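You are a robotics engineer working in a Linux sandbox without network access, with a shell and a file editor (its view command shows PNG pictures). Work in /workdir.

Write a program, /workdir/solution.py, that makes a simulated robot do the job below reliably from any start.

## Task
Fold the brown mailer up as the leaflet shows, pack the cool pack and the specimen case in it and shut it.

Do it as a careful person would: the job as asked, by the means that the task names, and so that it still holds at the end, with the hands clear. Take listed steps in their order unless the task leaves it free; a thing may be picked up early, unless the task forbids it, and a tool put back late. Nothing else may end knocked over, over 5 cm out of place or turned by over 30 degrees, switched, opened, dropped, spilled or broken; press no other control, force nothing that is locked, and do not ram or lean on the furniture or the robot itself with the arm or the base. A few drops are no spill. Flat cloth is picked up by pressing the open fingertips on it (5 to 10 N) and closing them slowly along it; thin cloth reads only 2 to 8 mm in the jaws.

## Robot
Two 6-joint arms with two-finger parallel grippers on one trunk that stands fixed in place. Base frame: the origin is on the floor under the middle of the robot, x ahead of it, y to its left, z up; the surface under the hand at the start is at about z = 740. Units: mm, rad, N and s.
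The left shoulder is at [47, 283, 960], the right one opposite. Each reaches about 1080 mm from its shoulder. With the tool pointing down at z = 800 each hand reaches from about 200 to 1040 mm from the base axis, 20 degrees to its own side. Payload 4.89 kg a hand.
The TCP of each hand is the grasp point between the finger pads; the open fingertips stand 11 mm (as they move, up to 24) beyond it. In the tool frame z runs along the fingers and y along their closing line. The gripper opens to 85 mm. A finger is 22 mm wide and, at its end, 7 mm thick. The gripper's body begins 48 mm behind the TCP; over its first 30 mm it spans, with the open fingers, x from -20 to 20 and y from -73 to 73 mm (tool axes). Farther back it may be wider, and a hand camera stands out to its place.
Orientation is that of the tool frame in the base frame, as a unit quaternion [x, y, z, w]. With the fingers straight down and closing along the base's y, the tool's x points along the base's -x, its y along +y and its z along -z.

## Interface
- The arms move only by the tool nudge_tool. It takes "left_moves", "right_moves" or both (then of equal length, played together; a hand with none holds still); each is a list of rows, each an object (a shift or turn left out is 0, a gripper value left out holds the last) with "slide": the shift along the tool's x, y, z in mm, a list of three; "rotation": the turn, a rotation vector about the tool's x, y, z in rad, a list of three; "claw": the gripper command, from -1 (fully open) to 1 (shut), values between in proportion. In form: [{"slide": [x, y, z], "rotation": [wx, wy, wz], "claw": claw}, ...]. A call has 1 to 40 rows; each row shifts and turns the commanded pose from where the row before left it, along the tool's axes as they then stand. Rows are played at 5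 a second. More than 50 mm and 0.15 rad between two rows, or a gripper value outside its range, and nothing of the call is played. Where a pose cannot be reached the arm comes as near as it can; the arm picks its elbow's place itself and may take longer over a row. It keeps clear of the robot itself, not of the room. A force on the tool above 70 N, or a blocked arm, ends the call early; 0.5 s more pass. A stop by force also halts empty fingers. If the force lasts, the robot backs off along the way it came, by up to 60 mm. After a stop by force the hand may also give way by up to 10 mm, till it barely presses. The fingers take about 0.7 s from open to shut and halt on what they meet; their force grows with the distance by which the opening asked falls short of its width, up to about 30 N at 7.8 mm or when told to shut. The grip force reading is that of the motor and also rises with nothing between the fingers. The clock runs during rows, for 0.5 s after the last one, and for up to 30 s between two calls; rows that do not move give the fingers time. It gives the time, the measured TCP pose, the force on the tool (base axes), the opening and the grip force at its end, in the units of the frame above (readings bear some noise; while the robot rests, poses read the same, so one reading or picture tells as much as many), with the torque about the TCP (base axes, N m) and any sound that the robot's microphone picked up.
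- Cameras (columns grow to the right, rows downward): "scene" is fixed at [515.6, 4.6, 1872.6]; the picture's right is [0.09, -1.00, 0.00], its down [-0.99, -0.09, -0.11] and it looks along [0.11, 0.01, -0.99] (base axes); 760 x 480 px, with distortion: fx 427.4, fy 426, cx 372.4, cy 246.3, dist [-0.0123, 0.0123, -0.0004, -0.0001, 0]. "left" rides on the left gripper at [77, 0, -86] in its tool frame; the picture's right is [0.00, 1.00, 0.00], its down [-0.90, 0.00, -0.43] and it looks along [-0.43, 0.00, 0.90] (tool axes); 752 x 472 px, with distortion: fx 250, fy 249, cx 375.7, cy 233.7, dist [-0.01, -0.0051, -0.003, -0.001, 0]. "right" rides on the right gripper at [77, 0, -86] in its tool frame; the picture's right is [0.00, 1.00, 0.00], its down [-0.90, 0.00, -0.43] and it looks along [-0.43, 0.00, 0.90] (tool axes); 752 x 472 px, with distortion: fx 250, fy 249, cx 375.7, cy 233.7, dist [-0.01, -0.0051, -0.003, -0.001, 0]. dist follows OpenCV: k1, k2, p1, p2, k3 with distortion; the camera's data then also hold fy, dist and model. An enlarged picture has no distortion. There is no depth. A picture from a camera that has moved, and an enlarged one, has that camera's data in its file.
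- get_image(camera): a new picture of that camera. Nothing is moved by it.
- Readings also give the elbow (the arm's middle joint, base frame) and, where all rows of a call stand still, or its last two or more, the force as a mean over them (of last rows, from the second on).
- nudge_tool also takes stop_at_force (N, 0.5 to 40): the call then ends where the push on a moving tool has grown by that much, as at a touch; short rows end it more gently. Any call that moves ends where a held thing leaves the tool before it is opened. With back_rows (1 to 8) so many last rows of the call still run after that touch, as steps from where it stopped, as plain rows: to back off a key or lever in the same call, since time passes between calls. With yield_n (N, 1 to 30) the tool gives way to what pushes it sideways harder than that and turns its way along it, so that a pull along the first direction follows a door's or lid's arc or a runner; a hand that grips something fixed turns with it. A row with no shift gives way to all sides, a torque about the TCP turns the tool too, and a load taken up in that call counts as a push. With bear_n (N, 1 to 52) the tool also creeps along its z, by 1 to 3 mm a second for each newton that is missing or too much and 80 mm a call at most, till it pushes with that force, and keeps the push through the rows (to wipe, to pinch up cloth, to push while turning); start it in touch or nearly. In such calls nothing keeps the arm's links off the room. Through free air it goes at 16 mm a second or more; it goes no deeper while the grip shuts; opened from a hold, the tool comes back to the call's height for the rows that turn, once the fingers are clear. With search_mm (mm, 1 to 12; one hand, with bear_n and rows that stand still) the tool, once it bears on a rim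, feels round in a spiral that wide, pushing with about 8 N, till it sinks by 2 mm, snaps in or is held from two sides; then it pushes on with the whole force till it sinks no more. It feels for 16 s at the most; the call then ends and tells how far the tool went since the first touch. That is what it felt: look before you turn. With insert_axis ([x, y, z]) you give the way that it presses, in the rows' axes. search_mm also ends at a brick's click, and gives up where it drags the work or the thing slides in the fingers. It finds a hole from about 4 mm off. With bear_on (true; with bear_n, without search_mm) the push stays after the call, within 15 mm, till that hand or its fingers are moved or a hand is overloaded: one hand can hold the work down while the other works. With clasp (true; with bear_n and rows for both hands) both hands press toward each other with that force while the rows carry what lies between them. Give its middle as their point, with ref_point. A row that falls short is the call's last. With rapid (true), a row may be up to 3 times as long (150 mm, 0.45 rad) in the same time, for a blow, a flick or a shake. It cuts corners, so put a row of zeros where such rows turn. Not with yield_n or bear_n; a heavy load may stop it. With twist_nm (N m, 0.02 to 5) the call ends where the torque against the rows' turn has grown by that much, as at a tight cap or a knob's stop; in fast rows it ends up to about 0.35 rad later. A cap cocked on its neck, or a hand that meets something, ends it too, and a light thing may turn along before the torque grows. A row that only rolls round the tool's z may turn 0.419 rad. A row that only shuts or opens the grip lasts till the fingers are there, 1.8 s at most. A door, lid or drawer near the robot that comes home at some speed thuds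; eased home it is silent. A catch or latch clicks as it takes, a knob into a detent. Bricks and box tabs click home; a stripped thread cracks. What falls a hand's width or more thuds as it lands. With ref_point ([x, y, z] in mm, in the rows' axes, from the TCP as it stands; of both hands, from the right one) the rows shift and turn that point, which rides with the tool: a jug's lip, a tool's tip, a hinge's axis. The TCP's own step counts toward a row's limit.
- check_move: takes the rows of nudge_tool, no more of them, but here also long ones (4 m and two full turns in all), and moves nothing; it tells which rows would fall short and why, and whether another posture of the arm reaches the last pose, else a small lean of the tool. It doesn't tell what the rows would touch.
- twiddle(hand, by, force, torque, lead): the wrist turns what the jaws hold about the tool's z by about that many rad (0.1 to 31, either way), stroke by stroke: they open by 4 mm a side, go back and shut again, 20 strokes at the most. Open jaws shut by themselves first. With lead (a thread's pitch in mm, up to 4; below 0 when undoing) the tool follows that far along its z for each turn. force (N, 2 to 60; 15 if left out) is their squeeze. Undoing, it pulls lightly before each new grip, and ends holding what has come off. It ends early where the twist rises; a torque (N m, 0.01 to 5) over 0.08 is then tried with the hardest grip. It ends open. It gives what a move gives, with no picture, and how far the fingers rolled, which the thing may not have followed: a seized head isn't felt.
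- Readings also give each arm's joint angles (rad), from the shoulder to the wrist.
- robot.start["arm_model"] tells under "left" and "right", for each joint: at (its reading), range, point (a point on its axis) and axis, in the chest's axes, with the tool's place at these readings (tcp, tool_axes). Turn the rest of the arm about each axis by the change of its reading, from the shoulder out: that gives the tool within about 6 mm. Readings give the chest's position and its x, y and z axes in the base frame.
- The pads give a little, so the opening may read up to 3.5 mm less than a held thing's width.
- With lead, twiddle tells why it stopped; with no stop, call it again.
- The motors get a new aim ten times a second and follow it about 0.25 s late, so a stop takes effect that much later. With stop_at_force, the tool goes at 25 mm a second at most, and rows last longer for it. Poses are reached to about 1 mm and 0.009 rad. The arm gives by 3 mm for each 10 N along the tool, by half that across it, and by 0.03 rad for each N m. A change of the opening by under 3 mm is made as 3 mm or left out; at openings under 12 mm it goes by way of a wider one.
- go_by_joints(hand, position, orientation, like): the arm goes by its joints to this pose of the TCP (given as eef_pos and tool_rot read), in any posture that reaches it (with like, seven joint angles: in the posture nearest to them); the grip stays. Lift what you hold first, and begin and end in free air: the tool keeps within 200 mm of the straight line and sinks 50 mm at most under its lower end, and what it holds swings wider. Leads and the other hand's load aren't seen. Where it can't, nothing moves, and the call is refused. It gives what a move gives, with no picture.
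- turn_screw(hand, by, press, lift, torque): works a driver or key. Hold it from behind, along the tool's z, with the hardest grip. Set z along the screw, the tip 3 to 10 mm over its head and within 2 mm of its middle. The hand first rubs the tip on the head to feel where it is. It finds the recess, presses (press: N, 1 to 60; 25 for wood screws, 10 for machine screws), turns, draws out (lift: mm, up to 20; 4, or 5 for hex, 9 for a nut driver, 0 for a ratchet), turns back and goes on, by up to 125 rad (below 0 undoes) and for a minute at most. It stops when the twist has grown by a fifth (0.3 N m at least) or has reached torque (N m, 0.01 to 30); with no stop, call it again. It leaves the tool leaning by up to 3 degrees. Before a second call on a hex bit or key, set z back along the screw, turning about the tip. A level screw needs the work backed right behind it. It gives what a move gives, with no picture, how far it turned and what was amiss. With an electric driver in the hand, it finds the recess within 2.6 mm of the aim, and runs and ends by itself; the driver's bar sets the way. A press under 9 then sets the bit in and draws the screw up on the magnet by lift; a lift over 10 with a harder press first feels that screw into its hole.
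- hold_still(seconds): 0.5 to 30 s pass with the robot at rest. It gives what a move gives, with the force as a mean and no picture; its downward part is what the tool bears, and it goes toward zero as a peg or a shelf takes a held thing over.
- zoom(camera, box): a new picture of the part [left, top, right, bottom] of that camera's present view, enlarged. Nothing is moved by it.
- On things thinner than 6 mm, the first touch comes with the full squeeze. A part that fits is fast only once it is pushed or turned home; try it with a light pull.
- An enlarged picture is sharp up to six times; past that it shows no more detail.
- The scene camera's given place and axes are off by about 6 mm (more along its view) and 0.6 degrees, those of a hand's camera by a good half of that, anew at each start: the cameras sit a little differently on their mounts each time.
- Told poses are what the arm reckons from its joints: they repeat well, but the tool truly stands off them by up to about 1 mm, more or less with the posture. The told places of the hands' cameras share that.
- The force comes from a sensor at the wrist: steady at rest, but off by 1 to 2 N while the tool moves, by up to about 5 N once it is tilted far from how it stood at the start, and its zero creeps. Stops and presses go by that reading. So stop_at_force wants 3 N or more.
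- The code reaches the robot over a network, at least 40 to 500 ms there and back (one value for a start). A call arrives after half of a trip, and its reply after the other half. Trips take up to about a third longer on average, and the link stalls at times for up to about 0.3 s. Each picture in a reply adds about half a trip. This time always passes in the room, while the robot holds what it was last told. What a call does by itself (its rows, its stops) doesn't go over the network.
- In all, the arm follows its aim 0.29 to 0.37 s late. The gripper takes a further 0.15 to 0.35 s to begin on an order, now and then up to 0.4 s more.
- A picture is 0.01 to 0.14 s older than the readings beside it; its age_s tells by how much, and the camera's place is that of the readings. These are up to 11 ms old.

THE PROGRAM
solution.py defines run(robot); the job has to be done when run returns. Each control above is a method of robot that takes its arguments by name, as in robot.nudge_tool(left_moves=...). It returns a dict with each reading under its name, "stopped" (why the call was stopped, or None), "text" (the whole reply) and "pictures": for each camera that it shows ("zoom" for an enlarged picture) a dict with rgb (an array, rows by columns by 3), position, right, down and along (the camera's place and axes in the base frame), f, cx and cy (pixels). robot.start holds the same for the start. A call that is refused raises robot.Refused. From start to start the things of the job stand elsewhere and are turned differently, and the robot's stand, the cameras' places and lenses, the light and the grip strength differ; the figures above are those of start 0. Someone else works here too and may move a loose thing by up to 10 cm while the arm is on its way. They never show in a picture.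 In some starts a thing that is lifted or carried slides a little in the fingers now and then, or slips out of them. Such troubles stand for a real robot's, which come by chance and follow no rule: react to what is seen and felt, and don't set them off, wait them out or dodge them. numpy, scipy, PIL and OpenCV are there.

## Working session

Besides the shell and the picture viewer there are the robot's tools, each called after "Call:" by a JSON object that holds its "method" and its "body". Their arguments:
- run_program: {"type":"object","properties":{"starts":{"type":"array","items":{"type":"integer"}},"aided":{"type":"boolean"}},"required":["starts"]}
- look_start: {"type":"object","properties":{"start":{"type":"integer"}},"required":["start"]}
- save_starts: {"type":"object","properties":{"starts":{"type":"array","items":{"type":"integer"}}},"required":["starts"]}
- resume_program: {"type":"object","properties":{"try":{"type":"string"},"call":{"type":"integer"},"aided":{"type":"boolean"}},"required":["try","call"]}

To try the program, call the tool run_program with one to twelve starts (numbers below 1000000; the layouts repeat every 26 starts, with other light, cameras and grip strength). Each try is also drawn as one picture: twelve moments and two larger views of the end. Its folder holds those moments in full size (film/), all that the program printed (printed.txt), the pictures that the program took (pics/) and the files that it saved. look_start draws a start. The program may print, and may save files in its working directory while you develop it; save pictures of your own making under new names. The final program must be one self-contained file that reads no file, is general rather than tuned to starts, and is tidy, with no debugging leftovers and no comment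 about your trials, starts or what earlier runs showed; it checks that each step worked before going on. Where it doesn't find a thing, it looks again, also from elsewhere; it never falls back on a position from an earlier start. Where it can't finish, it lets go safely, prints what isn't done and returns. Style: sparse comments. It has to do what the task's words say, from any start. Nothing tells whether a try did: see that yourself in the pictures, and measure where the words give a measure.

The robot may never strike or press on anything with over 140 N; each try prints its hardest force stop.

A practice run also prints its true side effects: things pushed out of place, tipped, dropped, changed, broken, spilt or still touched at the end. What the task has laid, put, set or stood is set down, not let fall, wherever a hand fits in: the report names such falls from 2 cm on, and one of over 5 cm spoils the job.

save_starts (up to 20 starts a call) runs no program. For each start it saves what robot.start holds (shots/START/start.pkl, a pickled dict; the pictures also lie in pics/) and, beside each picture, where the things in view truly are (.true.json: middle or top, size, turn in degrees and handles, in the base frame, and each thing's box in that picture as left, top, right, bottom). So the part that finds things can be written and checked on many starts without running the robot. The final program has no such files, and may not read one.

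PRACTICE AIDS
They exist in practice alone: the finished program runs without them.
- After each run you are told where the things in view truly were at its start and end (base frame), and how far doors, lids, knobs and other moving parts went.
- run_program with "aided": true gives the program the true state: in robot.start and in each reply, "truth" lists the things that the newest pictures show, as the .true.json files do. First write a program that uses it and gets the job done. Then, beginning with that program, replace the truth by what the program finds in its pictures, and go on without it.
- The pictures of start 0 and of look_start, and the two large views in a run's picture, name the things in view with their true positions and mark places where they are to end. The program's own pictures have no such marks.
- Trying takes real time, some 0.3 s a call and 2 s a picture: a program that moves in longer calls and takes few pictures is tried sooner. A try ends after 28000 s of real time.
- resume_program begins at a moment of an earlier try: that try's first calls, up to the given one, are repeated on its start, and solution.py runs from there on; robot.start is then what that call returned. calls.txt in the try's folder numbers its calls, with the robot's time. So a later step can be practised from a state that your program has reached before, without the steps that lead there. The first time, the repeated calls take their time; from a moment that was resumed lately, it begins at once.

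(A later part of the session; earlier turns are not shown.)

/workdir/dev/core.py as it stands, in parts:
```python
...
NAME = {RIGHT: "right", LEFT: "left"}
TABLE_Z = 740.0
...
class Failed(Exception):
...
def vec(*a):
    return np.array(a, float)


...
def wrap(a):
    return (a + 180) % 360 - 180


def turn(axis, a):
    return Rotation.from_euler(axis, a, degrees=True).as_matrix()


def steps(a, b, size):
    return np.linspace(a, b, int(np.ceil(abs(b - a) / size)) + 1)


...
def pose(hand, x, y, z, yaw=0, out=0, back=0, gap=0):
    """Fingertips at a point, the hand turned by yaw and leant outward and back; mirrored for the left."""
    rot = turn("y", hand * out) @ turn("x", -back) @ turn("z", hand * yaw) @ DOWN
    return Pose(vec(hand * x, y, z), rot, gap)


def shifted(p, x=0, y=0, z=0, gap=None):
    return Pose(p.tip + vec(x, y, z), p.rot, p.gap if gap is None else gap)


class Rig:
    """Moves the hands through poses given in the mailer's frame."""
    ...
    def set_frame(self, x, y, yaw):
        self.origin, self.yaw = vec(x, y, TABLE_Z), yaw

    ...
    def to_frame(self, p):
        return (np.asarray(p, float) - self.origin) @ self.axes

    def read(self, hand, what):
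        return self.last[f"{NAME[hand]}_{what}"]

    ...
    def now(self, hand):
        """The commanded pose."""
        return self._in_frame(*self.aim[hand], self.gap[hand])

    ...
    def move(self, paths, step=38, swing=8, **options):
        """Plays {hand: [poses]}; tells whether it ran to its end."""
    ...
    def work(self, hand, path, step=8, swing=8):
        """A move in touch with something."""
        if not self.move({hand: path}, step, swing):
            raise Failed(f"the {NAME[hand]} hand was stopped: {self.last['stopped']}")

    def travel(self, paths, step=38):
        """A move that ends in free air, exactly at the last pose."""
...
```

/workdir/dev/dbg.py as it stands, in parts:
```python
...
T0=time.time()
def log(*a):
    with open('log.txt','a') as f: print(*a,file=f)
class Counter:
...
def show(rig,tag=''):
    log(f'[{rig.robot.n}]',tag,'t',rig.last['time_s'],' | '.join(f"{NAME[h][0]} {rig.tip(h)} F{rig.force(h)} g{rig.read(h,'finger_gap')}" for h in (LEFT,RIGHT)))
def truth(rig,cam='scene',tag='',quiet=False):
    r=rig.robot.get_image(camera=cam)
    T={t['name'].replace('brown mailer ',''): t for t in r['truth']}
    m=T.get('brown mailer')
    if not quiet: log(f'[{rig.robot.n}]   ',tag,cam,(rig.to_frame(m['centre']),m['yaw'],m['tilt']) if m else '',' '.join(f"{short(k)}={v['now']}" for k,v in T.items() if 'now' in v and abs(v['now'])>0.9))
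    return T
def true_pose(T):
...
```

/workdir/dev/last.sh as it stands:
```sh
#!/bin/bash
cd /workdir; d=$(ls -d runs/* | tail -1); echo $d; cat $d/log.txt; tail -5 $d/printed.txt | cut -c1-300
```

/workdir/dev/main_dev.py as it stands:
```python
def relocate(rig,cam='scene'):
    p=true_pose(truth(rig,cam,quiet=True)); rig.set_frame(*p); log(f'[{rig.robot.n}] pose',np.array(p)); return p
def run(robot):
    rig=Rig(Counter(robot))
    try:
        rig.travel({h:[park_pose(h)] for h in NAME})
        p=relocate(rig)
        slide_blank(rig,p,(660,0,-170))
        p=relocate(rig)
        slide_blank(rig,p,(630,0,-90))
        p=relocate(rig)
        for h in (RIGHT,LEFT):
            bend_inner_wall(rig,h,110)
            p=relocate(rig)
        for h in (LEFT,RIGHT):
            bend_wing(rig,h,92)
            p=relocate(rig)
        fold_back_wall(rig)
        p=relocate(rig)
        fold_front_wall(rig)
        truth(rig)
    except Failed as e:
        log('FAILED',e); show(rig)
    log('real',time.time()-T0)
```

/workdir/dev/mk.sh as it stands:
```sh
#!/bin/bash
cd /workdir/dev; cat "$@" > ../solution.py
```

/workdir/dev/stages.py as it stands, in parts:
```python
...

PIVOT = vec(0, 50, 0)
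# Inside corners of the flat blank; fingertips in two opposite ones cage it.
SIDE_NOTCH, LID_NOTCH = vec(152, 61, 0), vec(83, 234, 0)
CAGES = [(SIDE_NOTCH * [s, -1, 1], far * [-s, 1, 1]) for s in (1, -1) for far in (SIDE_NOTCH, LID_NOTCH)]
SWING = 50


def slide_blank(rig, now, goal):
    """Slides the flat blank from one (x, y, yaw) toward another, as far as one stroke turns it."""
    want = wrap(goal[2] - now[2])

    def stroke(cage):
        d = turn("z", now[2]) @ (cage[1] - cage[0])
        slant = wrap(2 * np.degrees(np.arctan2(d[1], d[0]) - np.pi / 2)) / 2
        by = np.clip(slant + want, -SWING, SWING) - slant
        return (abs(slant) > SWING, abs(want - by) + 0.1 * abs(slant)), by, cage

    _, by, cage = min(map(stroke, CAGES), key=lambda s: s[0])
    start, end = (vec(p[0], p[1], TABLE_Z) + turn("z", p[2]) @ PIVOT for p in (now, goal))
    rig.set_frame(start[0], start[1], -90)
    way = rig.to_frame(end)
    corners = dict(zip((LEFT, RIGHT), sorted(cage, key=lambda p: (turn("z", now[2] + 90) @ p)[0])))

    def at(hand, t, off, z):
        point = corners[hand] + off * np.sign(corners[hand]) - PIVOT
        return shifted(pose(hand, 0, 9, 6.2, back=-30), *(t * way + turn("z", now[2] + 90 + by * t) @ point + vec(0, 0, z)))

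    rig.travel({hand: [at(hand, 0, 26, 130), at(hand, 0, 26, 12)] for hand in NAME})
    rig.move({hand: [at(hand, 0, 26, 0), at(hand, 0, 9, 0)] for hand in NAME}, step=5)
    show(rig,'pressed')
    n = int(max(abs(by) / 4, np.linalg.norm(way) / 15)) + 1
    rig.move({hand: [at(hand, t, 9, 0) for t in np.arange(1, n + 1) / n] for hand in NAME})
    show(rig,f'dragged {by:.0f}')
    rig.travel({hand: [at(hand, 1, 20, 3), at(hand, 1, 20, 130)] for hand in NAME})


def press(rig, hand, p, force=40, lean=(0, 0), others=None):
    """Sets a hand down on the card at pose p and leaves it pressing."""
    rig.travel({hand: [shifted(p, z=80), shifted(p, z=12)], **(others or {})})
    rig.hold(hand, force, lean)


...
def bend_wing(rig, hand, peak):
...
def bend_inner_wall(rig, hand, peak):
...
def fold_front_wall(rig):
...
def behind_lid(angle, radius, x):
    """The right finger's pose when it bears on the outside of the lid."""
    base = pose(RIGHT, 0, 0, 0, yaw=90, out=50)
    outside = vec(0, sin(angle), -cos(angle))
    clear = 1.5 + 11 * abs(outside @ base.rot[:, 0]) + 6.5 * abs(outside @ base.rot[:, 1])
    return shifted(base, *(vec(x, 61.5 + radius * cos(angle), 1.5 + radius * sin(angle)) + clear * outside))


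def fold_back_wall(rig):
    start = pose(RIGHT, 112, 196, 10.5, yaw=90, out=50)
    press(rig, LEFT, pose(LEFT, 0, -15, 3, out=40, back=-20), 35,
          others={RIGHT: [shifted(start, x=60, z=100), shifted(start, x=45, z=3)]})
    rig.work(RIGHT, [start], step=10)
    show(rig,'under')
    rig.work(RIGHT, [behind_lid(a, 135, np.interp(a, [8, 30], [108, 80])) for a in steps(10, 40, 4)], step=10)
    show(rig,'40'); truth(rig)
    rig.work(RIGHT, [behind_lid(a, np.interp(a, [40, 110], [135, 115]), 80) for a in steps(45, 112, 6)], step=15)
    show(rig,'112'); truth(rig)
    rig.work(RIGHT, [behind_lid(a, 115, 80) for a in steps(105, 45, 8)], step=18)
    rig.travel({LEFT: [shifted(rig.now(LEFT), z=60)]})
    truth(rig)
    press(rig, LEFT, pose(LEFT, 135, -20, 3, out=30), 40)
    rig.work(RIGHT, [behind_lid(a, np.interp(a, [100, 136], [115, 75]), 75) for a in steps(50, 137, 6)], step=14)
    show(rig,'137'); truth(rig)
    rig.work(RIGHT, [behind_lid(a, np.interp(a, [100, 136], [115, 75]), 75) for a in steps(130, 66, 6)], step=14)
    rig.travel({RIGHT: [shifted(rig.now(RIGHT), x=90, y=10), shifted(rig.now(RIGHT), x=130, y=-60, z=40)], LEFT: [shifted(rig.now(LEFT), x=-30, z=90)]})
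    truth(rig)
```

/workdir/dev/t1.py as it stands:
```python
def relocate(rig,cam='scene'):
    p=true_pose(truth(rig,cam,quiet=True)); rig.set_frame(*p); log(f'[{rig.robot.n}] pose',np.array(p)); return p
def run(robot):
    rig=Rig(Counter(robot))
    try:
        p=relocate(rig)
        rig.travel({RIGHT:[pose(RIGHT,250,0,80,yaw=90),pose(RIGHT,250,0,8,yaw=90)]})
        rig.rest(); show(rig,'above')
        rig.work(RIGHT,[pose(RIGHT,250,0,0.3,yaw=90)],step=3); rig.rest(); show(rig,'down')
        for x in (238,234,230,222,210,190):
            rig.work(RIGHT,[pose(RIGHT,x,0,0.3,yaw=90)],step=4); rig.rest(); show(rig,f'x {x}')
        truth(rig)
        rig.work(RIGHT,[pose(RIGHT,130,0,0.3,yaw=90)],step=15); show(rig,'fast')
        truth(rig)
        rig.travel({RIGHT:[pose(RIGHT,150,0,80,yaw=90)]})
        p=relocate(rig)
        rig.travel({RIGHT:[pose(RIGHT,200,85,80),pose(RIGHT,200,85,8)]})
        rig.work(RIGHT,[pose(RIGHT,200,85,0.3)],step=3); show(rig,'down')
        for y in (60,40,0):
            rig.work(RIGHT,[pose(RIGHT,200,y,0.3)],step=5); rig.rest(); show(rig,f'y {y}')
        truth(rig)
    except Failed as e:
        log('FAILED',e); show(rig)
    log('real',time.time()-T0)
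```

Call:
{"method": "resume_program", "body": {"try": "013_start0", "call": 1, "aided": true}}

```text
start 0: the program ran to its end; ended at 40 s after 32 calls; force stops 0; side effects: specimen box right inner is still touched; picture: runs/014_start0/film.png
truly, at the start (base frame, mm): brown mailer middle [743.0, 31.0, 741.0], turned -96.0 degrees; cool pack middle [784.0, 419.0, 749.0], turned -119.0 degrees; brown mailer inside top [747.0, 31.0, 743.0], turned -96.0 degrees; specimen case middle [597.0, -372.0, 749.0], turned -109.0 degrees; brown mailer right inner wall middle [723.0, -164.0, 741.0], turned to 0.0 degrees (shut 90.0, open 0.0); brown mailer right wall top middle [726.0, -131.0, 741.0], turned to 0.0 degrees (shut 90.0, open 0.0); brown mailer right outer wall middle [730.0, -97.0, 741.0], turned to 0.0 degrees (shut 90.0, open 0.0); brown mailer right front ear middle [640.0, -81.0, 741.0], turned to -0.0 degrees (shut 90.0, open 0.0); brown mailer right back ear middle [820.0, -100.0, 741.0], turned to 0.0 degrees (shut 90.0, open 0.0); brown mailer left front ear middle [665.0, 162.0, 741.0], turned to -0.0 degrees (shut 90.0, open 0.0); brown mailer right lid wing middle [914.0, -97.0, 741.0], turned to 0.0 degrees (shut 90.0, open 0.0); brown mailer left inner wall middle [763.0, 226.0, 741.0], turned to 0.0 degrees (shut 90.0, open 0.0); brown mailer left wall top middle [760.0, 193.0, 741.0], turned to 0.0 degrees (shut 90.0, open 0.0); brown mailer front wall middle [652.0, 40.0, 741.0], turned to 0.0 degrees (shut 90.0, open 0.0); brown mailer left outer wall middle [756.0, 159.0, 741.0], turned to 0.0 degrees (shut 90.0, open 0.0); brown mailer back wall middle [835.0, 21.0, 741.0], turned to -0.0 degrees (shut 90.0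, open 0.0)
truly, at the end (base frame, mm): brown mailer middle [730.0, 142.0, 742.0], turned -111.0 degrees; cool pack middle [784.0, 422.0, 749.0], turned -119.0 degrees; brown mailer inside top [734.0, 140.0, 743.0], turned -111.0 degrees; specimen case middle [597.0, -372.0, 749.0], turned -109.0 degrees; brown mailer right inner wall middle [660.0, -42.0, 742.0], turned to 0.0 degrees (shut 90.0, open 0.0); brown mailer right back ear middle [771.0, -5.0, 742.0], turned to 0.0 degrees (shut 90.0, open 0.0); brown mailer right wall top middle [672.0, -11.0, 742.0], turned to -0.0 degrees (shut 90.0, open 0.0); brown mailer right outer wall middle [684.0, 21.0, 742.0], turned to 0.0 degrees (shut 90.0, open 0.0); brown mailer right lid wing middle [862.0, -26.0, 742.0], turned to 0.0 degrees (shut 90.0, open 0.0); brown mailer right front ear middle [601.0, 60.0, 742.0], turned to 0.0 degrees (shut 90.0, open 0.0); brown mailer back wall middle [816.0, 109.0, 742.0], turned to -0.0 degrees (shut 90.0, open 0.0); brown mailer lid middle [900.0, 77.0, 742.0], turned to 0.0 degrees (shut 90.0, open 0.0); brown mailer front wall middle [644.0, 174.0, 742.0], turned to -0.0 degrees (shut 90.0, open 0.0); brown mailer tuck flap middle [981.0, 46.0, 742.0], turned to -0.0 degrees (shut 90.0, open 0.0); brown mailer left front ear middle [689.0, 288.0, 742.0], turned to 0.0 degrees (shut 90.0, open 0.0); brown mailer left back ear middle [858.0, 224.0, 742.0], turned to 0.0 degrees (shut 90.0, open 0.0)
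truly, parts that move: brown mailer right inner wall turns from 90 (shut) to 0 (open) degrees: 0 at the start, 0 to 0 on the way, 0 at the end; brown mailer right wall top turns from 90 (shut) to 0 (open) degrees: 0 at the start, 0 to 0 on the way, -0 at the end; brown mailer right outer wall turns from 90 (shut) to 0 (open) degrees: 0 at the start, 0 to 0.1 on the way, 0 at the end; brown mailer right front ear turns from 90 (shut) to 0 (open) degrees: -0 at the start, -0 to -0 on the way, 0 at the end; brown mailer right back ear turns from 90 (shut) to 0 (open) degrees: 0 at the start, 0 to 0 on the way, 0 at the end; brown mailer left front ear turns from 90 (shut) to 0 (open) degrees: -0 at the start, -0 to -0 on the way, 0 at the end; brown mailer right lid wing turns from 90 (shut) to 0 (open) degrees: 0 at the start, 0 to 0 on the way, 0 at the end; brown mailer left inner wall turns from 90 (shut) to 0 (open) degrees: 0 at the start, 0 to 0 on the way, 0 at the end
```

```bash
/workdir/dev/last.sh
```

```text
runs/014_start0
[1] pose [743.   31.  -95.9]
[3] above t 6.4 l [-283.5 -163.2  259.8] F[ 0.4 -0.2 -0.1] g0.0 | r [251.1   1.1   8. ] F[ 0.5  0.3 -0.1] g0.0
[5] down t 8.8 l [-283.5 -163.2  259.8] F[ 0.4  0.  -0.4] g0.0 | r [251.3   0.8  -0. ] F[1.1 0.  1.1] g0.0
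[7] x 238 t 11.1 l [-283.5 -163.2  259.8] F[ 0.4 -0.1 -0.2] g0.0 | r [239.5   1.    0.3] F[ 0.3 -0.5 -0.1] g0.0
[9] x 234 t 13.1 l [-283.5 -163.2  259.8] F[ 0.4 -0.1 -0.4] g0.0 | r [235.1   0.9  -0. ] F[ 0.6 -0.2 -0.1] g0.0
[11] x 230 t 15.1 l [-283.4 -163.2  259.8] F[ 0.3 -0.3 -0.1] g0.0 | r [231.9   0.7  -0. ] F[1.8 0.3 2.2] g0.0
[13] x 222 t 17.3 l [-283.4 -163.2  259.8] F[ 0.7 -0.1 -0.3] g0.0 | r [223.5   0.8  -0. ] F[2.4 0.4 2.2] g0.0
[15] x 210 t 19.7 l [-283.5 -163.2  259.8] F[ 0.5 -0.  -0.1] g0.0 | r [211.5   0.5  -0.1] F[2.3 0.3 2.8] g0.0
[17] x 190 t 22.5 l [-283.5 -163.3  259.9] F[ 0.6 -0.2 -0.1] g0.0 | r [191.3   0.6  -0.1] F[ 2.5 -0.6  3.3] g0.0
[18]     scene (array([-44.9,   6.4,   2. ]), -98.0, 0) 
[19] fast t 24.0 l [-283.5 -163.3  259.8] F[ 0.5 -0.3 -0.3] g0.0 | r [131.6   0.7  -0. ] F[3.1 0.3 3.3] g0.0
[20]     scene (array([-104.7,   11.3,    2. ]), -101.0, 0) 
[23] pose [ 765.   134.3 -101.1]
[25] down t 30.9 l [-161.8 -190.   259.8] F[ 0.4 -0.2 -0.2] g0.0 | r [200.3  84.8   0.2] F[-0.1  0.2  0.4] g0.0
[27] y 60 t 33.8 l [-161.8 -190.1  259.8] F[ 0.1 -0.2 -0.2] g0.0 | r [200.1  60.2  -0.1] F[ 0.3  0.8 -0.4] g0.0
[29] y 40 t 36.3 l [-161.8 -190.1  259.8] F[ 0.3 -0.6  0.1] g0.0 | r [200.   39.7   0.2] F[ 0.7  0.4 -0.4] g0.0
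[31] y 0 t 39.7 l [-161.8 -190.1  259.8] F[-0.1 -0.2 -0.1] g0.0 | r [199.7  -0.   -0.1] F[ 0.5  0.5 -0.3] g0.0
[32]     scene (array([ -0.8, -35.8,   2. ]), -111.0, 0) 
real 71.44040703773499
```

```bash
cd /workdir/dev; python3 - <<'EOF'
s=open('stages.py').read()
a=s.index('PIVOT = '); b=s.index('def press(')
s=s[:a]+'''PIVOT = vec(0, 50, 0)
# Inside corners of the flat blank; fingertips in two opposite ones cage it.
SIDE_NOTCH, LID_NOTCH = vec(152, 61, 0), vec(86, 234, 0)
CAGES = [(SIDE_NOTCH * [s, -1, 1], far * [-s, 1, 1]) for s in (1, -1) for far in (SIDE_NOTCH, LID_NOTCH)]
SWING = 50


def beyond_reach(hand, p):
    """How far a point on the table lies beyond what an upright hand reaches."""
    return max(0, np.hypot(p[0] - 60, p[1] + hand * 420) - 905)


def slide_blank(rig, now, goal):
    """Slides the flat blank from one (x, y, yaw) toward another, as far as one stroke turns it."""
    want = wrap(goal[2] - now[2])
    start, end = (vec(p[0], p[1], TABLE_Z) + turn("z", p[2]) @ PIVOT for p in (now, goal))

    def finger(corner, angle, t, slack):
        axes = turn("z", now[2] + angle * t)
        room = vec(*(np.abs(axes.T[:2, :2]) @ [11, 6.5] + slack), 0)
        return start + t * (end - start) + axes @ (corner + room * np.sign(corner) - PIVOT)

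    def stroke(cage):
        cage = sorted(cage, key=lambda corner: -finger(corner, 0, 0, 0)[1])
        d = finger(cage[0], 0, 0, 0) - finger(cage[1], 0, 0, 0)
        slant = np.degrees(np.arctan2(-d[0], d[1]))
        angle = np.clip(slant + want, -SWING, SWING) - slant
        excess = max(beyond_reach(hand, finger(corner, angle, t, 15))
                     for hand, corner in zip((LEFT, RIGHT), cage) for t in (0, 0.5, 1))
        return (excess + 5 * max(0, abs(slant) - SWING), abs(want - angle) + 0.1 * abs(slant)), angle, cage

    _, by, cage = min(map(stroke, CAGES), key=lambda s: s[0])
    corners = dict(zip((LEFT, RIGHT), cage))
    rig.set_frame(start[0], start[1], -90)

    def at(hand, t, slack, z=0.5):
        return pose(RIGHT, *rig.to_frame(finger(corners[hand], by, t, slack))[:2], z)

    rig.travel({hand: [at(hand, 0, 15, 110), at(hand, 0, 15, 10)] for hand in NAME})
    rig.move({hand: [at(hand, 0, 15), at(hand, 0, 2)] for hand in NAME}, step=5)
    show(rig,'pressed')
    n = int(max(abs(by) / 4, np.linalg.norm(end - start) / 15)) + 1
    rig.move({hand: [at(hand, t, 2) for t in np.arange(1, n + 1) / n] for hand in NAME})
    show(rig,f'dragged {by:.0f}')
    rig.travel({hand: [at(hand, 1, 8, 3), at(hand, 1, 8, 110)] for hand in NAME})


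'''+s[b:]
open('stages.py','w').write(s)
s=open('main_dev.py').read()
s=s.replace("""        for h in (RIGHT,LEFT):
            bend_inner""","""        if abs(p[0]-630)>20: raise Failed('drag')
        for h in (RIGHT,LEFT):
            bend_inner""")
open('main_dev.py','w').write(s)
EOF
./mk.sh core.py dbg.py stages.py main_dev.py
```

```text
(no output)
```

Call:
{"method": "run_program", "body": {"starts": [0], "aided": true}}

```text
start 0: the program ran to its end; ended at 22 s after 12 calls; force stops 0; side effects: none; picture: runs/015_start0/film.png
truly, at the start (base frame, mm): brown mailer middle [743.0, 31.0, 741.0], turned -96.0 degrees; cool pack middle [784.0, 419.0, 749.0], turned -119.0 degrees; brown mailer inside top [747.0, 31.0, 743.0], turned -96.0 degrees; specimen case middle [597.0, -372.0, 749.0], turned -109.0 degrees; brown mailer right inner wall middle [723.0, -164.0, 741.0], turned to 0.0 degrees (shut 90.0, open 0.0); brown mailer right wall top middle [726.0, -131.0, 741.0], turned to 0.0 degrees (shut 90.0, open 0.0); brown mailer right outer wall middle [730.0, -97.0, 741.0], turned to 0.0 degrees (shut 90.0, open 0.0); brown mailer right front ear middle [640.0, -81.0, 741.0], turned to -0.0 degrees (shut 90.0, open 0.0); brown mailer right back ear middle [820.0, -100.0, 741.0], turned to 0.0 degrees (shut 90.0, open 0.0); brown mailer left front ear middle [665.0, 162.0, 741.0], turned to -0.0 degrees (shut 90.0, open 0.0); brown mailer right lid wing middle [914.0, -97.0, 741.0], turned to 0.0 degrees (shut 90.0, open 0.0); brown mailer left inner wall middle [763.0, 226.0, 741.0], turned to 0.0 degrees (shut 90.0, open 0.0); brown mailer left wall top middle [760.0, 193.0, 741.0], turned to 0.0 degrees (shut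 90.0, open 0.0); brown mailer front wall middle [652.0, 40.0, 741.0], turned to 0.0 degrees (shut 90.0, open 0.0); brown mailer left outer wall middle [756.0, 159.0, 741.0], turned to 0.0 degrees (shut 90.0, open 0.0); brown mailer back wall middle [835.0, 21.0, 741.0], turned to -0.0 degrees (shut 90.0, open 0.0)
truly, at the end (base frame, mm): brown mailer middle [686.0, 17.0, 742.0], turned -120.0 degrees; cool pack middle [784.0, 419.0, 749.0], turned -119.0 degrees; brown mailer inside top [690.0, 15.0, 743.0], turned -120.0 degrees; specimen case middle [597.0, -372.0, 749.0], turned -109.0 degrees; brown mailer tuck flap middle [919.0, -118.0, 742.0], turned to 0.0 degrees (shut 90.0, open 0.0); brown mailer lid middle [844.0, -75.0, 741.0], turned to 0.0 degrees (shut 90.0, open 0.0); brown mailer right lid wing middle [791.0, -170.0, 742.0], turned to 0.0 degrees (shut 90.0, open 0.0); brown mailer left front ear middle [669.0, 168.0, 742.0], turned to 0.1 degrees (shut 90.0, open 0.0); brown mailer front wall middle [607.0, 62.0, 742.0], turned to -0.0 degrees (shut 90.0, open 0.0); brown mailer left lid wing middle [900.0, 20.0, 742.0], turned to 0.0 degrees (shut 90.0, open 0.0); brown mailer back wall middle [766.0, -29.0, 742.0], turned to -0.0 degrees (shut 90.0, open 0.0); brown mailer right back ear middle [704.0, -135.0, 742.0], turned to 0.0 degrees (shut 90.0, open 0.0); brown mailer left back ear middle [826.0, 77.0, 742.0], turned to 0.0 degrees (shut 90.0, open 0.0); brown mailer left outer wall middle [751.0, 128.0, 742.0], turned to -0.0 degrees (shut 90.0, open 0.0); brown mailer right front ear middle [546.0, -44.0, 742.0], turned to 0.0 degrees (shut 90.0, open 0.0); brown mailer left wall top middle [767.0, 158.0, 742.0], turned to 0.2 degrees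 (shut 90.0, open 0.0)
truly, parts that move: brown mailer right inner wall turns from 90 (shut) to 0 (open) degrees: 0 at the start, 0 to 0 on the way, -0 at the end; brown mailer right wall top turns from 90 (shut) to 0 (open) degrees: 0 at the start, 0 to 0 on the way, -0 at the end; brown mailer right outer wall turns from 90 (shut) to 0 (open) degrees: 0 at the start, 0 to 0 on the way, 0 at the end; brown mailer right front ear turns from 90 (shut) to 0 (open) degrees: -0 at the start, -0 to -0 on the way, 0 at the end; brown mailer right back ear turns from 90 (shut) to 0 (open) degrees: 0 at the start, 0 to 0 on the way, 0 at the end; brown mailer left front ear turns from 90 (shut) to 0 (open) degrees: -0 at the start, -0 to 0.1 on the way, 0.1 at the end; brown mailer right lid wing turns from 90 (shut) to 0 (open) degrees: 0 at the start, 0 to 0 on the way, 0 at the end; brown mailer left inner wall turns from 90 (shut) to 0 (open) degrees: 0 at the start, 0 to 0 on the way, 0 at the end
```

```bash
/workdir/dev/last.sh
```

```text
runs/015_start0
[2] pose [743.   31.  -95.9]
[4] pressed t 6.8 l [-173.6 -107.5    0.5] F[ 0.2 -0.   0. ] g0.0 | r [163.2   8.5  -0. ] F[ 0.3  0.4 -0.5] g0.0
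[5] dragged -69 t 11.1 l [-88.3   3.8   3.4] F[-4.  -0.6  7.7] g0.0 | r [ 141.7 -277.6    2.8] F[1.6 3.6 6.9] g0.0
[7] pose [ 701.3   -2.7 -136.9]
[9] pressed t 17.5 l [-205.    35.8    0.5] F[ 0.1 -0.1 -0.9] g0.0 | r [213.7  61.9   0.6] F[ 0.7 -0.  -0.2] g0.0
[10] dragged 46 t 20.6 l [-201.4 -177.7    0.7] F[ 0.1  0.4 -0.3] g0.0 | r [ 57.4 140.4   2.9] F[ 4.6 -0.6  7.6] g0.0
[12] pose [ 686.   17. -120.]
FAILED drag
[12]  t 22.0 l [ -63.3 -192.3  110.4] F[-0.6 -0.1 -0.6] g0.0 | r [  4.9 229.4 109.4] F[-0.2  0.6 -0.3] g0.0
real 35.39287614822388
```

```bash
cd /workdir/dev; python3 - <<'EOF'
s=open('stages.py').read()
s=s.replace("def at(hand, t, slack, z=0.5):","def at(hand, t, slack, z=-0.7):")
s=s.replace("""    n = int(max(abs(by) / 4, np.linalg.norm(end - start) / 15)) + 1
    rig.move({hand: [at(hand, t, 2) for t in np.arange(1, n + 1) / n] for hand in NAME})
    show(rig,f'dragged {by:.0f}')
""","""    n = int(max(abs(by) / 2.5, np.linalg.norm(end - start) / 8)) + 1
    for ts in np.array_split(np.arange(1, n + 1) / n, 5):
        rig.move({hand: [at(hand, t, 3) for t in ts] for hand in NAME})
        show(rig,f'dragged {by*ts[-1]:.0f}'); log(np.array(true_pose(truth(rig,'right',quiet=True))), start+ts[-1]*(end-start)-turn('z',now[2]+by*ts[-1])@PIVOT, now[2]+by*ts[-1])
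""").replace("at(hand, 0, 2)]","at(hand, 0, 3)]")
open('stages.py','w').write(s)
s=open('main_dev.py').read()
s=s.replace("if abs(p[0]-630)>20: raise","raise")
open('t1.py','w').write(s)
EOF
sed -i "s/truth(rig,'right',quiet=True))), start/truth(rig,'scene',quiet=True))), start/" stages.py
./mk.sh core.py dbg.py stages.py t1.py
```

```text
(no output)
```

Call:
{"method": "run_program", "body": {"starts": [0], "aided": true}}

```text
start 0: the program ran to its end; ended at 34 s after 30 calls; force stops 0; side effects: none; picture: runs/016_start0/film.png
truly, at the start (base frame, mm): brown mailer middle [743.0, 31.0, 741.0], turned -96.0 degrees; cool pack middle [784.0, 419.0, 749.0], turned -119.0 degrees; brown mailer inside top [747.0, 31.0, 743.0], turned -96.0 degrees; specimen case middle [597.0, -372.0, 749.0], turned -109.0 degrees; brown mailer right inner wall middle [723.0, -164.0, 741.0], turned to 0.0 degrees (shut 90.0, open 0.0); brown mailer right wall top middle [726.0, -131.0, 741.0], turned to 0.0 degrees (shut 90.0, open 0.0); brown mailer right outer wall middle [730.0, -97.0, 741.0], turned to 0.0 degrees (shut 90.0, open 0.0); brown mailer right front ear middle [640.0, -81.0, 741.0], turned to -0.0 degrees (shut 90.0, open 0.0); brown mailer right back ear middle [820.0, -100.0, 741.0], turned to 0.0 degrees (shut 90.0, open 0.0); brown mailer left front ear middle [665.0, 162.0, 741.0], turned to -0.0 degrees (shut 90.0, open 0.0); brown mailer right lid wing middle [914.0, -97.0, 741.0], turned to 0.0 degrees (shut 90.0, open 0.0); brown mailer left inner wall middle [763.0, 226.0, 741.0], turned to 0.0 degrees (shut 90.0, open 0.0); brown mailer left wall top middle [760.0, 193.0, 741.0], turned to 0.0 degrees (shut 90.0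, open 0.0); brown mailer front wall middle [652.0, 40.0, 741.0], turned to 0.0 degrees (shut 90.0, open 0.0); brown mailer left outer wall middle [756.0, 159.0, 741.0], turned to 0.0 degrees (shut 90.0, open 0.0); brown mailer back wall middle [835.0, 21.0, 741.0], turned to -0.0 degrees (shut 90.0, open 0.0)
truly, at the end (base frame, mm): brown mailer middle [631.0, 2.0, 742.0], turned -91.0 degrees; cool pack middle [784.0, 419.0, 749.0], turned -119.0 degrees; brown mailer inside top [635.0, 2.0, 743.0], turned -91.0 degrees; specimen case middle [597.0, -372.0, 749.0], turned -109.0 degrees; brown mailer left front ear middle [543.0, 126.0, 742.0], turned to 0.0 degrees (shut 90.0, open 0.0); brown mailer right lid wing middle [812.0, -111.0, 742.0], turned to 0.0 degrees (shut 90.0, open 0.0); brown mailer left wall top middle [634.0, 165.0, 742.0], turned to 0.0 degrees (shut 90.0, open 0.0); brown mailer left inner wall middle [635.0, 198.0, 742.0], turned to 0.0 degrees (shut 90.0, open 0.0); brown mailer left outer wall middle [634.0, 131.0, 742.0], turned to -0.0 degrees (shut 90.0, open 0.0); brown mailer tuck flap middle [900.0, -3.0, 742.0], turned to 0.0 degrees (shut 90.0, open 0.0); brown mailer lid middle [813.0, -2.0, 742.0], turned to -0.0 degrees (shut 90.0, open 0.0); brown mailer front wall middle [539.0, 4.0, 741.0], turned to -0.0 degrees (shut 90.0, open 0.0); brown mailer right back ear middle [719.0, -122.0, 742.0], turned to 0.0 degrees (shut 90.0, open 0.0); brown mailer left back ear middle [724.0, 123.0, 742.0], turned to 0.0 degrees (shut 90.0, open 0.0); brown mailer back wall middle [723.0, 0.0, 742.0], turned to -0.0 degrees (shut 90.0, open 0.0); leaflet middle [1141.0, -126.0, 873.0], turned -93.0 degrees
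truly, parts that move: brown mailer right inner wall turns from 90 (shut) to 0 (open) degrees: 0 at the start, 0 to 0 on the way, 0 at the end; brown mailer right wall top turns from 90 (shut) to 0 (open) degrees: 0 at the start, 0 to 0 on the way, -0 at the end; brown mailer right outer wall turns from 90 (shut) to 0 (open) degrees: 0 at the start, 0 to 0 on the way, -0 at the end; brown mailer right front ear turns from 90 (shut) to 0 (open) degrees: -0 at the start, -0 to -0 on the way, 0 at the end; brown mailer right back ear turns from 90 (shut) to 0 (open) degrees: 0 at the start, 0 to 0 on the way, 0 at the end; brown mailer left front ear turns from 90 (shut) to 0 (open) degrees: -0 at the start, -0 to -0 on the way, 0 at the end; brown mailer right lid wing turns from 90 (shut) to 0 (open) degrees: 0 at the start, 0 to 0 on the way, 0 at the end; brown mailer left inner wall turns from 90 (shut) to 0 (open) degrees: 0 at the start, 0 to 0 on the way, 0 at the end
```

```bash
/workdir/dev/last.sh
```

```text
runs/016_start0
[2] pose [743.   31.  -95.9]
[4] pressed t 7.0 l [-175.  -108.5    0.4] F[-1.1 -1.5  3.3] g0.0 | r [164.1   9.1  -0.1] F[1.2 1.  2.2] g0.0
[5] dragged -15 t 8.9 l [-182.9  -87.6    0.4] F[-0.1 -2.5  2.4] g0.0 | r [179.4 -59.5  -0.1] F[-0.4  2.   2. ] g0.0
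[ 722.7   32.  -109.1] [719.3  27.4 740. ] -110.57839930978135
[7] dragged -29 t 10.8 l [-177.4  -60.5    0.6] F[-1.2 -1.9  1.7] g0.0 | r [ 183.7 -126.8   -0.1] F[0.5 2.3 2.8] g0.0
[ 702.3   28.  -123.1] [698.8  22.6 740. ] -125.27435302946733
[9] dragged -44 t 12.8 l [-156.6  -32.     0.7] F[-0.7 -1.   2.1] g0.0 | r [ 176.2 -190.9   -0.1] F[0.7 2.2 2.6] g0.0
[ 686.    20.3 -137.8] [680.8  15.9 740. ] -139.97030674915334
[11] dragged -56 t 14.5 l [-127.5  -11.9    0.5] F[-1.3 -0.7  2. ] g0.0 | r [ 161.9 -238.8   -0. ] F[0.9 1.6 2.3] g0.0
[ 672.3   12.  -150. ] [667.5   8.4 740. ] -152.21693484889167
[13] dragged -69 t 16.2 l [-88.3   3.8   0.6] F[-2.1 -1.6  3. ] g0.0 | r [ 142.8 -279.9   -1.5] F[ 0.3  0.5 -0.4] g0.0
[ 661.     0.7 -162.3] [655.3  -1.1 740. ] -164.46356294863
[16] pose [ 661.     0.7 -162.3]
[18] pressed t 22.4 l [-169.7  122.     0.9] F[-1.5  0.6  2. ] g0.0 | r [218.  -37.5  -0.1] F[ 0.5 -1.3  2.3] g0.0
[19] dragged 15 t 24.2 l [-205.9   74.4    0.6] F[1.6 1.6 1.8] g0.0 | r [212.4  21.5   0.2] F[ 1.3 -1.1  3.1] g0.0
[ 653.    0. -149.] [650.    4.8 740. ] -147.33560712080757
[21] dragged 30 t 26.1 l [-228.2   21.2    0.7] F[1.2 1.4 2.5] g0.0 | r [189.9  80.1  -0.2] F[ 1.3 -0.8  1.3] g0.0
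[ 647.    1. -134.] [640.9   6.2 740. ] -132.39614685292165
[23] dragged 45 t 28.1 l [-234.4  -33.7    0.5] F[0.7 1.7 3. ] g0.0 | r [152.1 132.7  -0. ] F[ 2.3 -1.5  3.4] g0.0
[ 640.    2. -119.] [634.2   5.2 740. ] -117.4566865850357
[25] dragged 60 t 30.0 l [-226.1  -84.1    0.6] F[-0.7  2.   3. ] g0.0 | r [100.4 175.5  -0.1] F[ 1.3 -1.1  1.7] g0.0
[ 634.    3. -104.] [630.5   2.7 740. ] -102.51722631714975
[27] dragged 72 t 31.9 l [-208.4 -121.2    0.5] F[0.2 1.5 2.4] g0.0 | r [ 48.6 200.5  -0.2] F[ 1.4 -1.5  3.4] g0.0
[631.   2. -91.] [630.    0.1 740. ] -90.06767609391147
[30] pose [631.   2. -91.]
FAILED drag
[30]  t 33.5 l [-163.1  -84.   111.1] F[ 0.6  0.  -0.5] g0.0 | r [ 98.7 253.6 110.1] F[ 0.5  0.2 -0.9] g0.0
real 76.92407083511353
```

```bash
cd /workdir/dev
cat > head.py <<'EOF'
def relocate(rig,cam='scene'):
    p=true_pose(truth(rig,cam,quiet=True)); rig.set_frame(*p); log(f'[{rig.robot.n}] pose',np.array(p)); return p
def run(robot):
    rig=Rig(Counter(robot))
    try:
        main(rig)
    except Failed as e:
        log('FAILED',e); show(rig)
    log('real',time.time()-T0)
EOF
cat > t1.py <<'EOF'
def main(rig):
    p=relocate(rig)
    rig.travel({h:[pose(h,200,0,160)] for h in NAME})
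    for h in (RIGHT,LEFT):
        bend_inner_wall(rig,h,100)
        p=relocate(rig)
    for h in (LEFT,RIGHT):
        bend_wing(rig,h,92)
        p=relocate(rig)
    fold_back_wall(rig)
    p=relocate(rig)
    fold_front_wall(rig)
    truth(rig)
EOF
./mk.sh core.py dbg.py stages.py head.py t1.py
```

```text
(no output)
```

Call:
{"method": "resume_program", "body": {"try": "016_start0", "call": 30, "aided": true}}

```text
start 0: the program ran to its end; ended at 184 s after 89 calls; force stops 0; side effects: none; picture: runs/017_start0/film.png
truly, at the start (base frame, mm): brown mailer middle [743.0, 31.0, 741.0], turned -96.0 degrees; cool pack middle [784.0, 419.0, 749.0], turned -119.0 degrees; brown mailer inside top [747.0, 31.0, 743.0], turned -96.0 degrees; specimen case middle [597.0, -372.0, 749.0], turned -109.0 degrees; brown mailer right inner wall middle [723.0, -164.0, 741.0], turned to 0.0 degrees (shut 90.0, open 0.0); brown mailer right wall top middle [726.0, -131.0, 741.0], turned to 0.0 degrees (shut 90.0, open 0.0); brown mailer right outer wall middle [730.0, -97.0, 741.0], turned to 0.0 degrees (shut 90.0, open 0.0); brown mailer right front ear middle [640.0, -81.0, 741.0], turned to -0.0 degrees (shut 90.0, open 0.0); brown mailer right back ear middle [820.0, -100.0, 741.0], turned to 0.0 degrees (shut 90.0, open 0.0); brown mailer left front ear middle [665.0, 162.0, 741.0], turned to -0.0 degrees (shut 90.0, open 0.0); brown mailer right lid wing middle [914.0, -97.0, 741.0], turned to 0.0 degrees (shut 90.0, open 0.0); brown mailer left inner wall middle [763.0, 226.0, 741.0], turned to 0.0 degrees (shut 90.0, open 0.0); brown mailer left wall top middle [760.0, 193.0, 741.0], turned to 0.0 degrees (shut 90.0, open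 0.0); brown mailer front wall middle [652.0, 40.0, 741.0], turned to 0.0 degrees (shut 90.0, open 0.0); brown mailer left outer wall middle [756.0, 159.0, 741.0], turned to 0.0 degrees (shut 90.0, open 0.0); brown mailer back wall middle [835.0, 21.0, 741.0], turned to -0.0 degrees (shut 90.0, open 0.0)
truly, at the end (base frame, mm): brown mailer middle [632.0, 5.0, 742.0], turned -91.0 degrees; cool pack middle [784.0, 419.0, 749.0], turned -119.0 degrees; brown mailer inside top [636.0, 5.0, 743.0], turned -91.0 degrees; specimen case middle [597.0, -372.0, 749.0], turned -109.0 degrees; brown mailer front wall middle [558.0, 6.0, 769.0], turned to 66.2 degrees (shut 90.0, open 0.0); brown mailer back wall middle [724.0, 4.0, 742.0], turned to -0.0 degrees (shut 90.0, open 0.0); brown mailer left outer wall middle [634.0, 134.0, 742.0], turned to 0.0 degrees (shut 90.0, open 0.0); brown mailer right front ear middle [557.0, -116.0, 768.0], turned to 0.1 degrees (shut 90.0, open 0.0); brown mailer left back ear middle [725.0, 126.0, 742.0], turned to 0.1 degrees (shut 90.0, open 0.0); brown mailer left front ear middle [561.0, 129.0, 768.0], turned to 0.1 degrees (shut 90.0, open 0.0); brown mailer left wall top middle [634.0, 168.0, 742.0], turned to 0.5 degrees (shut 90.0, open 0.0); brown mailer left inner wall middle [635.0, 196.0, 759.0], turned to 35.2 degrees (shut 90.0, open 0.0); brown mailer lid middle [815.0, 3.0, 742.0], turned to -0.0 degrees (shut 90.0, open 0.0); brown mailer left lid wing middle [817.0, 106.0, 757.0], turned to 42.2 degrees (shut 90.0, open 0.0); brown mailer right outer wall middle [630.0, -124.0, 742.0], turned to 0.0 degrees (shut 90.0, open 0.0); brown mailer right back ear middle [721.0, -118.0, 742.0], turned to 0.1 degrees (shut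 90.0, open 0.0)
truly, parts that move: brown mailer right inner wall turns from 90 (shut) to 0 (open) degrees: 0 at the start, 0 to 91.2 on the way, 43.9 at the end; brown mailer right wall top turns from 90 (shut) to 0 (open) degrees: 0 at the start, -0.1 to 13.4 on the way, 1.2 at the end; brown mailer right outer wall turns from 90 (shut) to 0 (open) degrees: 0 at the start, 0 to 2.1 on the way, 0 at the end; brown mailer right front ear turns from 90 (shut) to 0 (open) degrees: -0 at the start, -0 to 0.1 on the way, 0.1 at the end; brown mailer right back ear turns from 90 (shut) to 0 (open) degrees: 0 at the start, 0 to 0.1 on the way, 0.1 at the end; brown mailer left front ear turns from 90 (shut) to 0 (open) degrees: -0 at the start, -0 to 0.1 on the way, 0.1 at the end; brown mailer right lid wing turns from 90 (shut) to 0 (open) degrees: 0 at the start, 0 to 93.4 on the way, 49 at the end; brown mailer left inner wall turns from 90 (shut) to 0 (open) degrees: 0 at the start, 0 to 94.1 on the way, 35.2 at the end
```

```bash
/workdir/dev/last.sh
```

```text
runs/017_start0
[1] pose [631.   2. -91.]
[6] edge t 45.2 l [110.8   1.9  10.2] F[-15.6  -6.6  36.5] g0.0 | r [237.7  -0.5   0.5] F[ 2.4 -0.4 -0.2] g0.0
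[8] lifted t 49.7 l [110.9   2.   10.2] F[-14.9  -5.2  35.8] g0.0 | r [214.7  -0.2  48.5] F[10.5 -3.6  9.7] g0.0
[10] over t 54.6 l [111.3   2.3  10.2] F[-13.6  -4.7  35.9] g0.0 | r [166.8  -0.2  51.4] F[ 2.  -0.3 -0.2] g0.0
[11]     right (array([2., 1., 2.]), -91.0, 0) riw=91.2 row=2.1 rwt=13.4
[15] pose [631.7  -1.  -90.9]
[19] edge t 67.4 l [-242.9    0.7    0.4] F[ 0.9 -0.4  2.7] g0.0 | r [-111.7    2.4    9.4] F[15.  -8.8 37.2] g0.0
[21] lifted t 71.8 l [-220.6   -0.    44.7] F[-10.1  -0.9   7. ] g0.0 | r [-111.9    2.6    9.4] F[12.9 -6.7 36.2] g0.0
[23] over t 76.7 l [-166.3   -0.8   49.6] F[-1.8 -0.3 -0.2] g0.0 | r [-112.2    2.9    9.4] F[11.6 -5.7 36.5] g0.0
[24]     left (array([-3. ,  1.3,  2. ]), -91.0, 0) liw=94.1 lwt=13.4 rwt=1.3
[29] pose [633.   3. -91.]
[33] edge t 91.9 l [-150.5  198.2    1. ] F[-0.6 -0.2 -1. ] g0.0 | r [ 25.3 195.3   5.2] F[15.2 -9.6 37. ] g0.0
[35] lifted t 96.3 l [-132.   198.4   41.2] F[-10.7  -4.5   9.7] g0.0 | r [ 25.2 195.4   5.1] F[15.  -8.6 35.8] g0.0
[37] over t 101.0 l [-98.1 197.8  41.2] F[-1.6  0.9 -1.3] g0.0 | r [ 25.2 195.5   5.2] F[14.4 -9.3 36.6] g0.0
[38]     left (array([-2.,  1.,  2.]), -91.0, 0) llw=93.0 lwt=1.3 liw=45.7 rwt=1.3
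[42] pose [634.    6.7 -91.2]
[46] edge t 115.5 l [-25.6 196.    5.5] F[-16.3  -6.9  37.3] g0.0 | r [151.  197.7  -0. ] F[ 2.2 -0.8 -0.1] g0.0
[48] lifted t 120.0 l [-25.5 196.1   5.5] F[-16.   -5.8  36.4] g0.0 | r [132.3 197.9  40.7] F[10.7 -2.6  8.4] g0.0
[50] over t 124.7 l [-25.4 196.2   5.5] F[-15.8  -6.4  37.2] g0.0 | r [ 98.1 198.2  41.8] F[2.2 1.3 0.4] g0.0
[51]     right (array([1.6, 1. , 2. ]), -91.0, 0) rlw=93.4 llw=42.2 rwt=1.2 riw=44.0 lwt=1.3
[55] pose [634.7   3.  -91.5]
[58] under t 135.5 l [  0.3 -15.3   7.8] F[-1.2 -2.7 36.1] g0.0 | r [112.1 195.2  11. ] F[ 0.9  0.3 -2.2] g0.0
[59] 40 t 137.9 l [  0.3 -15.3   7.8] F[-2.2 -2.5 35.5] g0.0 | r [ 80.2 172.2  79.4] F[-0.2  1.1 -1.6] g0.0
[60]     scene (array([-0. ,  0.3,  1. ]), -91.0, 0) rlw=49.0 lwt=1.3
[61] 112 t 141.2 l [  0.3 -15.4   7.8] F[-2.1 -2.1 35.7] g0.0 | r [ 80.6  27.7 112.4] F[-0.2  1.  -1.5] g0.0
[62]     scene (array([-0. ,  0.3,  1. ]), -91.0, 0) riw=43.9 rwt=1.2 lwt=1.3 liw=45.6 rlw=49.0
[66]     scene (array([-0. ,  0.3,  2. ]), -91.0, 0) rlw=49.0 lwt=1.3
[69] 137 t 153.2 l [-135.1  -20.5    3.7] F[-3.5 -9.8 41. ] g0.0 | r [75.6 14.  61.7] F[ 0.2  0.  -1.6] g0.0
[70]     scene (array([-0. ,  0.3,  2. ]), -91.0, 0) liw=35.2 rwt=1.2 riw=43.9
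[75]     scene (array([-2. ,  0.3,  2. ]), -91.0, 0) liw=35.2 riw=43.9 rwt=1.2 rlw=49.0
[76] pose [634.7   5.  -91.5]
[80] edge t 169.7 l [-19.4  22.3   5.5] F[ 1.3  9.3 40.1] g0.0 | r [  31.1 -133.4    0.2] F[-0.5 -2.   0.1] g0.0
[82] lifted t 174.2 l [-19.4  22.7   5.5] F[ 1.3 11.3 39.3] g0.0 | r [  31.5 -113.2   45.7] F[  3.8 -16.1  11.6] g0.0
[84] over t 180.0 l [-19.4  22.5   5.5] F[ 1.1  9.7 40.8] g0.0 | r [ 29.4 -39.9  39.5] F[-0.7 -1.2  3.1] g0.0
[85]     right (array([-0. ,  0.3,  1. ]), -91.0, 0) fw=131.9 rwt=1.2 liw=35.2 riw=43.9
[89]     scene (array([ 0.1, -2.7,  2. ]), -91.0, 0) fw=66.2 liw=35.2 llw=42.2
real 373.80585622787476
```

```bash
cd /workdir/dev; python3 - <<'EOF'
s=open('stages.py').read()
a=s.index('def fold_back_wall')
s=s[:a]+'''def fold_back_wall(rig):
    start = pose(RIGHT, 113, 196, 9.5, yaw=90, out=50)
    press(rig, LEFT, pose(LEFT, 0, -15, 3, out=40, back=-20), 35,
          others={RIGHT: [shifted(start, x=60, z=100), shifted(start, x=45, z=3)]})
    rig.work(RIGHT, [start], step=10)
    show(rig,'under')

    def under_wing(a):
        return shifted(start, *(turn("x", a) @ vec(0, 134.5, 17) - vec(0, 134.5, 17)))

    rig.work(RIGHT, [under_wing(a) for a in steps(4, 28, 4)], step=10)
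    show(rig,'28'); truth(rig)
    rig.work(RIGHT, [under_wing(a) for a in steps(32, 58, 4)], step=10)
    show(rig,'58'); truth(rig)
    rig.work(RIGHT, [under_wing(a) for a in steps(50, 10, 8)], step=18)
    truth(rig)
    rig.work(RIGHT, [behind_lid(8, 135, 80)], step=10)
    rig.work(RIGHT, [behind_lid(a, np.interp(a, [40, 110], [135, 115]), 80) for a in steps(12, 112, 6)], step=15)
    show(rig,'112'); truth(rig)
    rig.work(RIGHT, [behind_lid(a, 115, 80) for a in steps(105, 45, 8)], step=18)
    rig.travel({LEFT: [shifted(rig.now(LEFT), z=60)]})
    truth(rig)
    press(rig, LEFT, pose(LEFT, 135, -20, 3, yaw=90, out=15), 40)
    rig.work(RIGHT, [behind_lid(a, np.interp(a, [100, 136], [115, 75]), 75) for a in steps(50, 137, 6)], step=14)
    show(rig,'137'); truth(rig)
    rig.work(RIGHT, [behind_lid(a, np.interp(a, [100, 136], [115, 75]), 75) for a in steps(130, 66, 6)], step=14)
    rig.travel({RIGHT: [shifted(rig.now(RIGHT), x=90, y=10), shifted(rig.now(RIGHT), x=130, y=-60, z=40)], LEFT: [shifted(rig.now(LEFT), x=-30, z=90)]})
    truth(rig)


'''
open('stages.py','w').write(s)
EOF
cat > t1.py <<'EOF'
def main(rig):
    p=relocate(rig)
    fold_back_wall(rig)
EOF
./mk.sh core.py dbg.py stages.py head.py t1.py; sed -n 80,90p ../runs/017_start0/calls.txt; head -3 ../runs/017_start0/calls.txt
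```

```text
80 124.7 s nudge_tool
81 124.7 s get_image
82 126.6 s nudge_tool
83 128.6 s nudge_tool
84 129.5 s nudge_tool
85 129.5 s get_image
86 132.2 s nudge_tool
87 133.8 s nudge_tool
88 135.5 s nudge_tool
89 137.9 s nudge_tool
90 137.9 s get_image
1 1.9 s nudge_tool
2 1.9 s get_image
3 5.0 s nudge_tool
```

```bash
cd /workdir/dev; sed -i 's/    rig=Rig(Counter(robot))/    rig=Rig(Counter(robot)); rig.robot.n=N0/' head.py; echo 'N0=85' >> t1.py; ./mk.sh core.py dbg.py stages.py head.py t1.py
```

```text
(no output)
```

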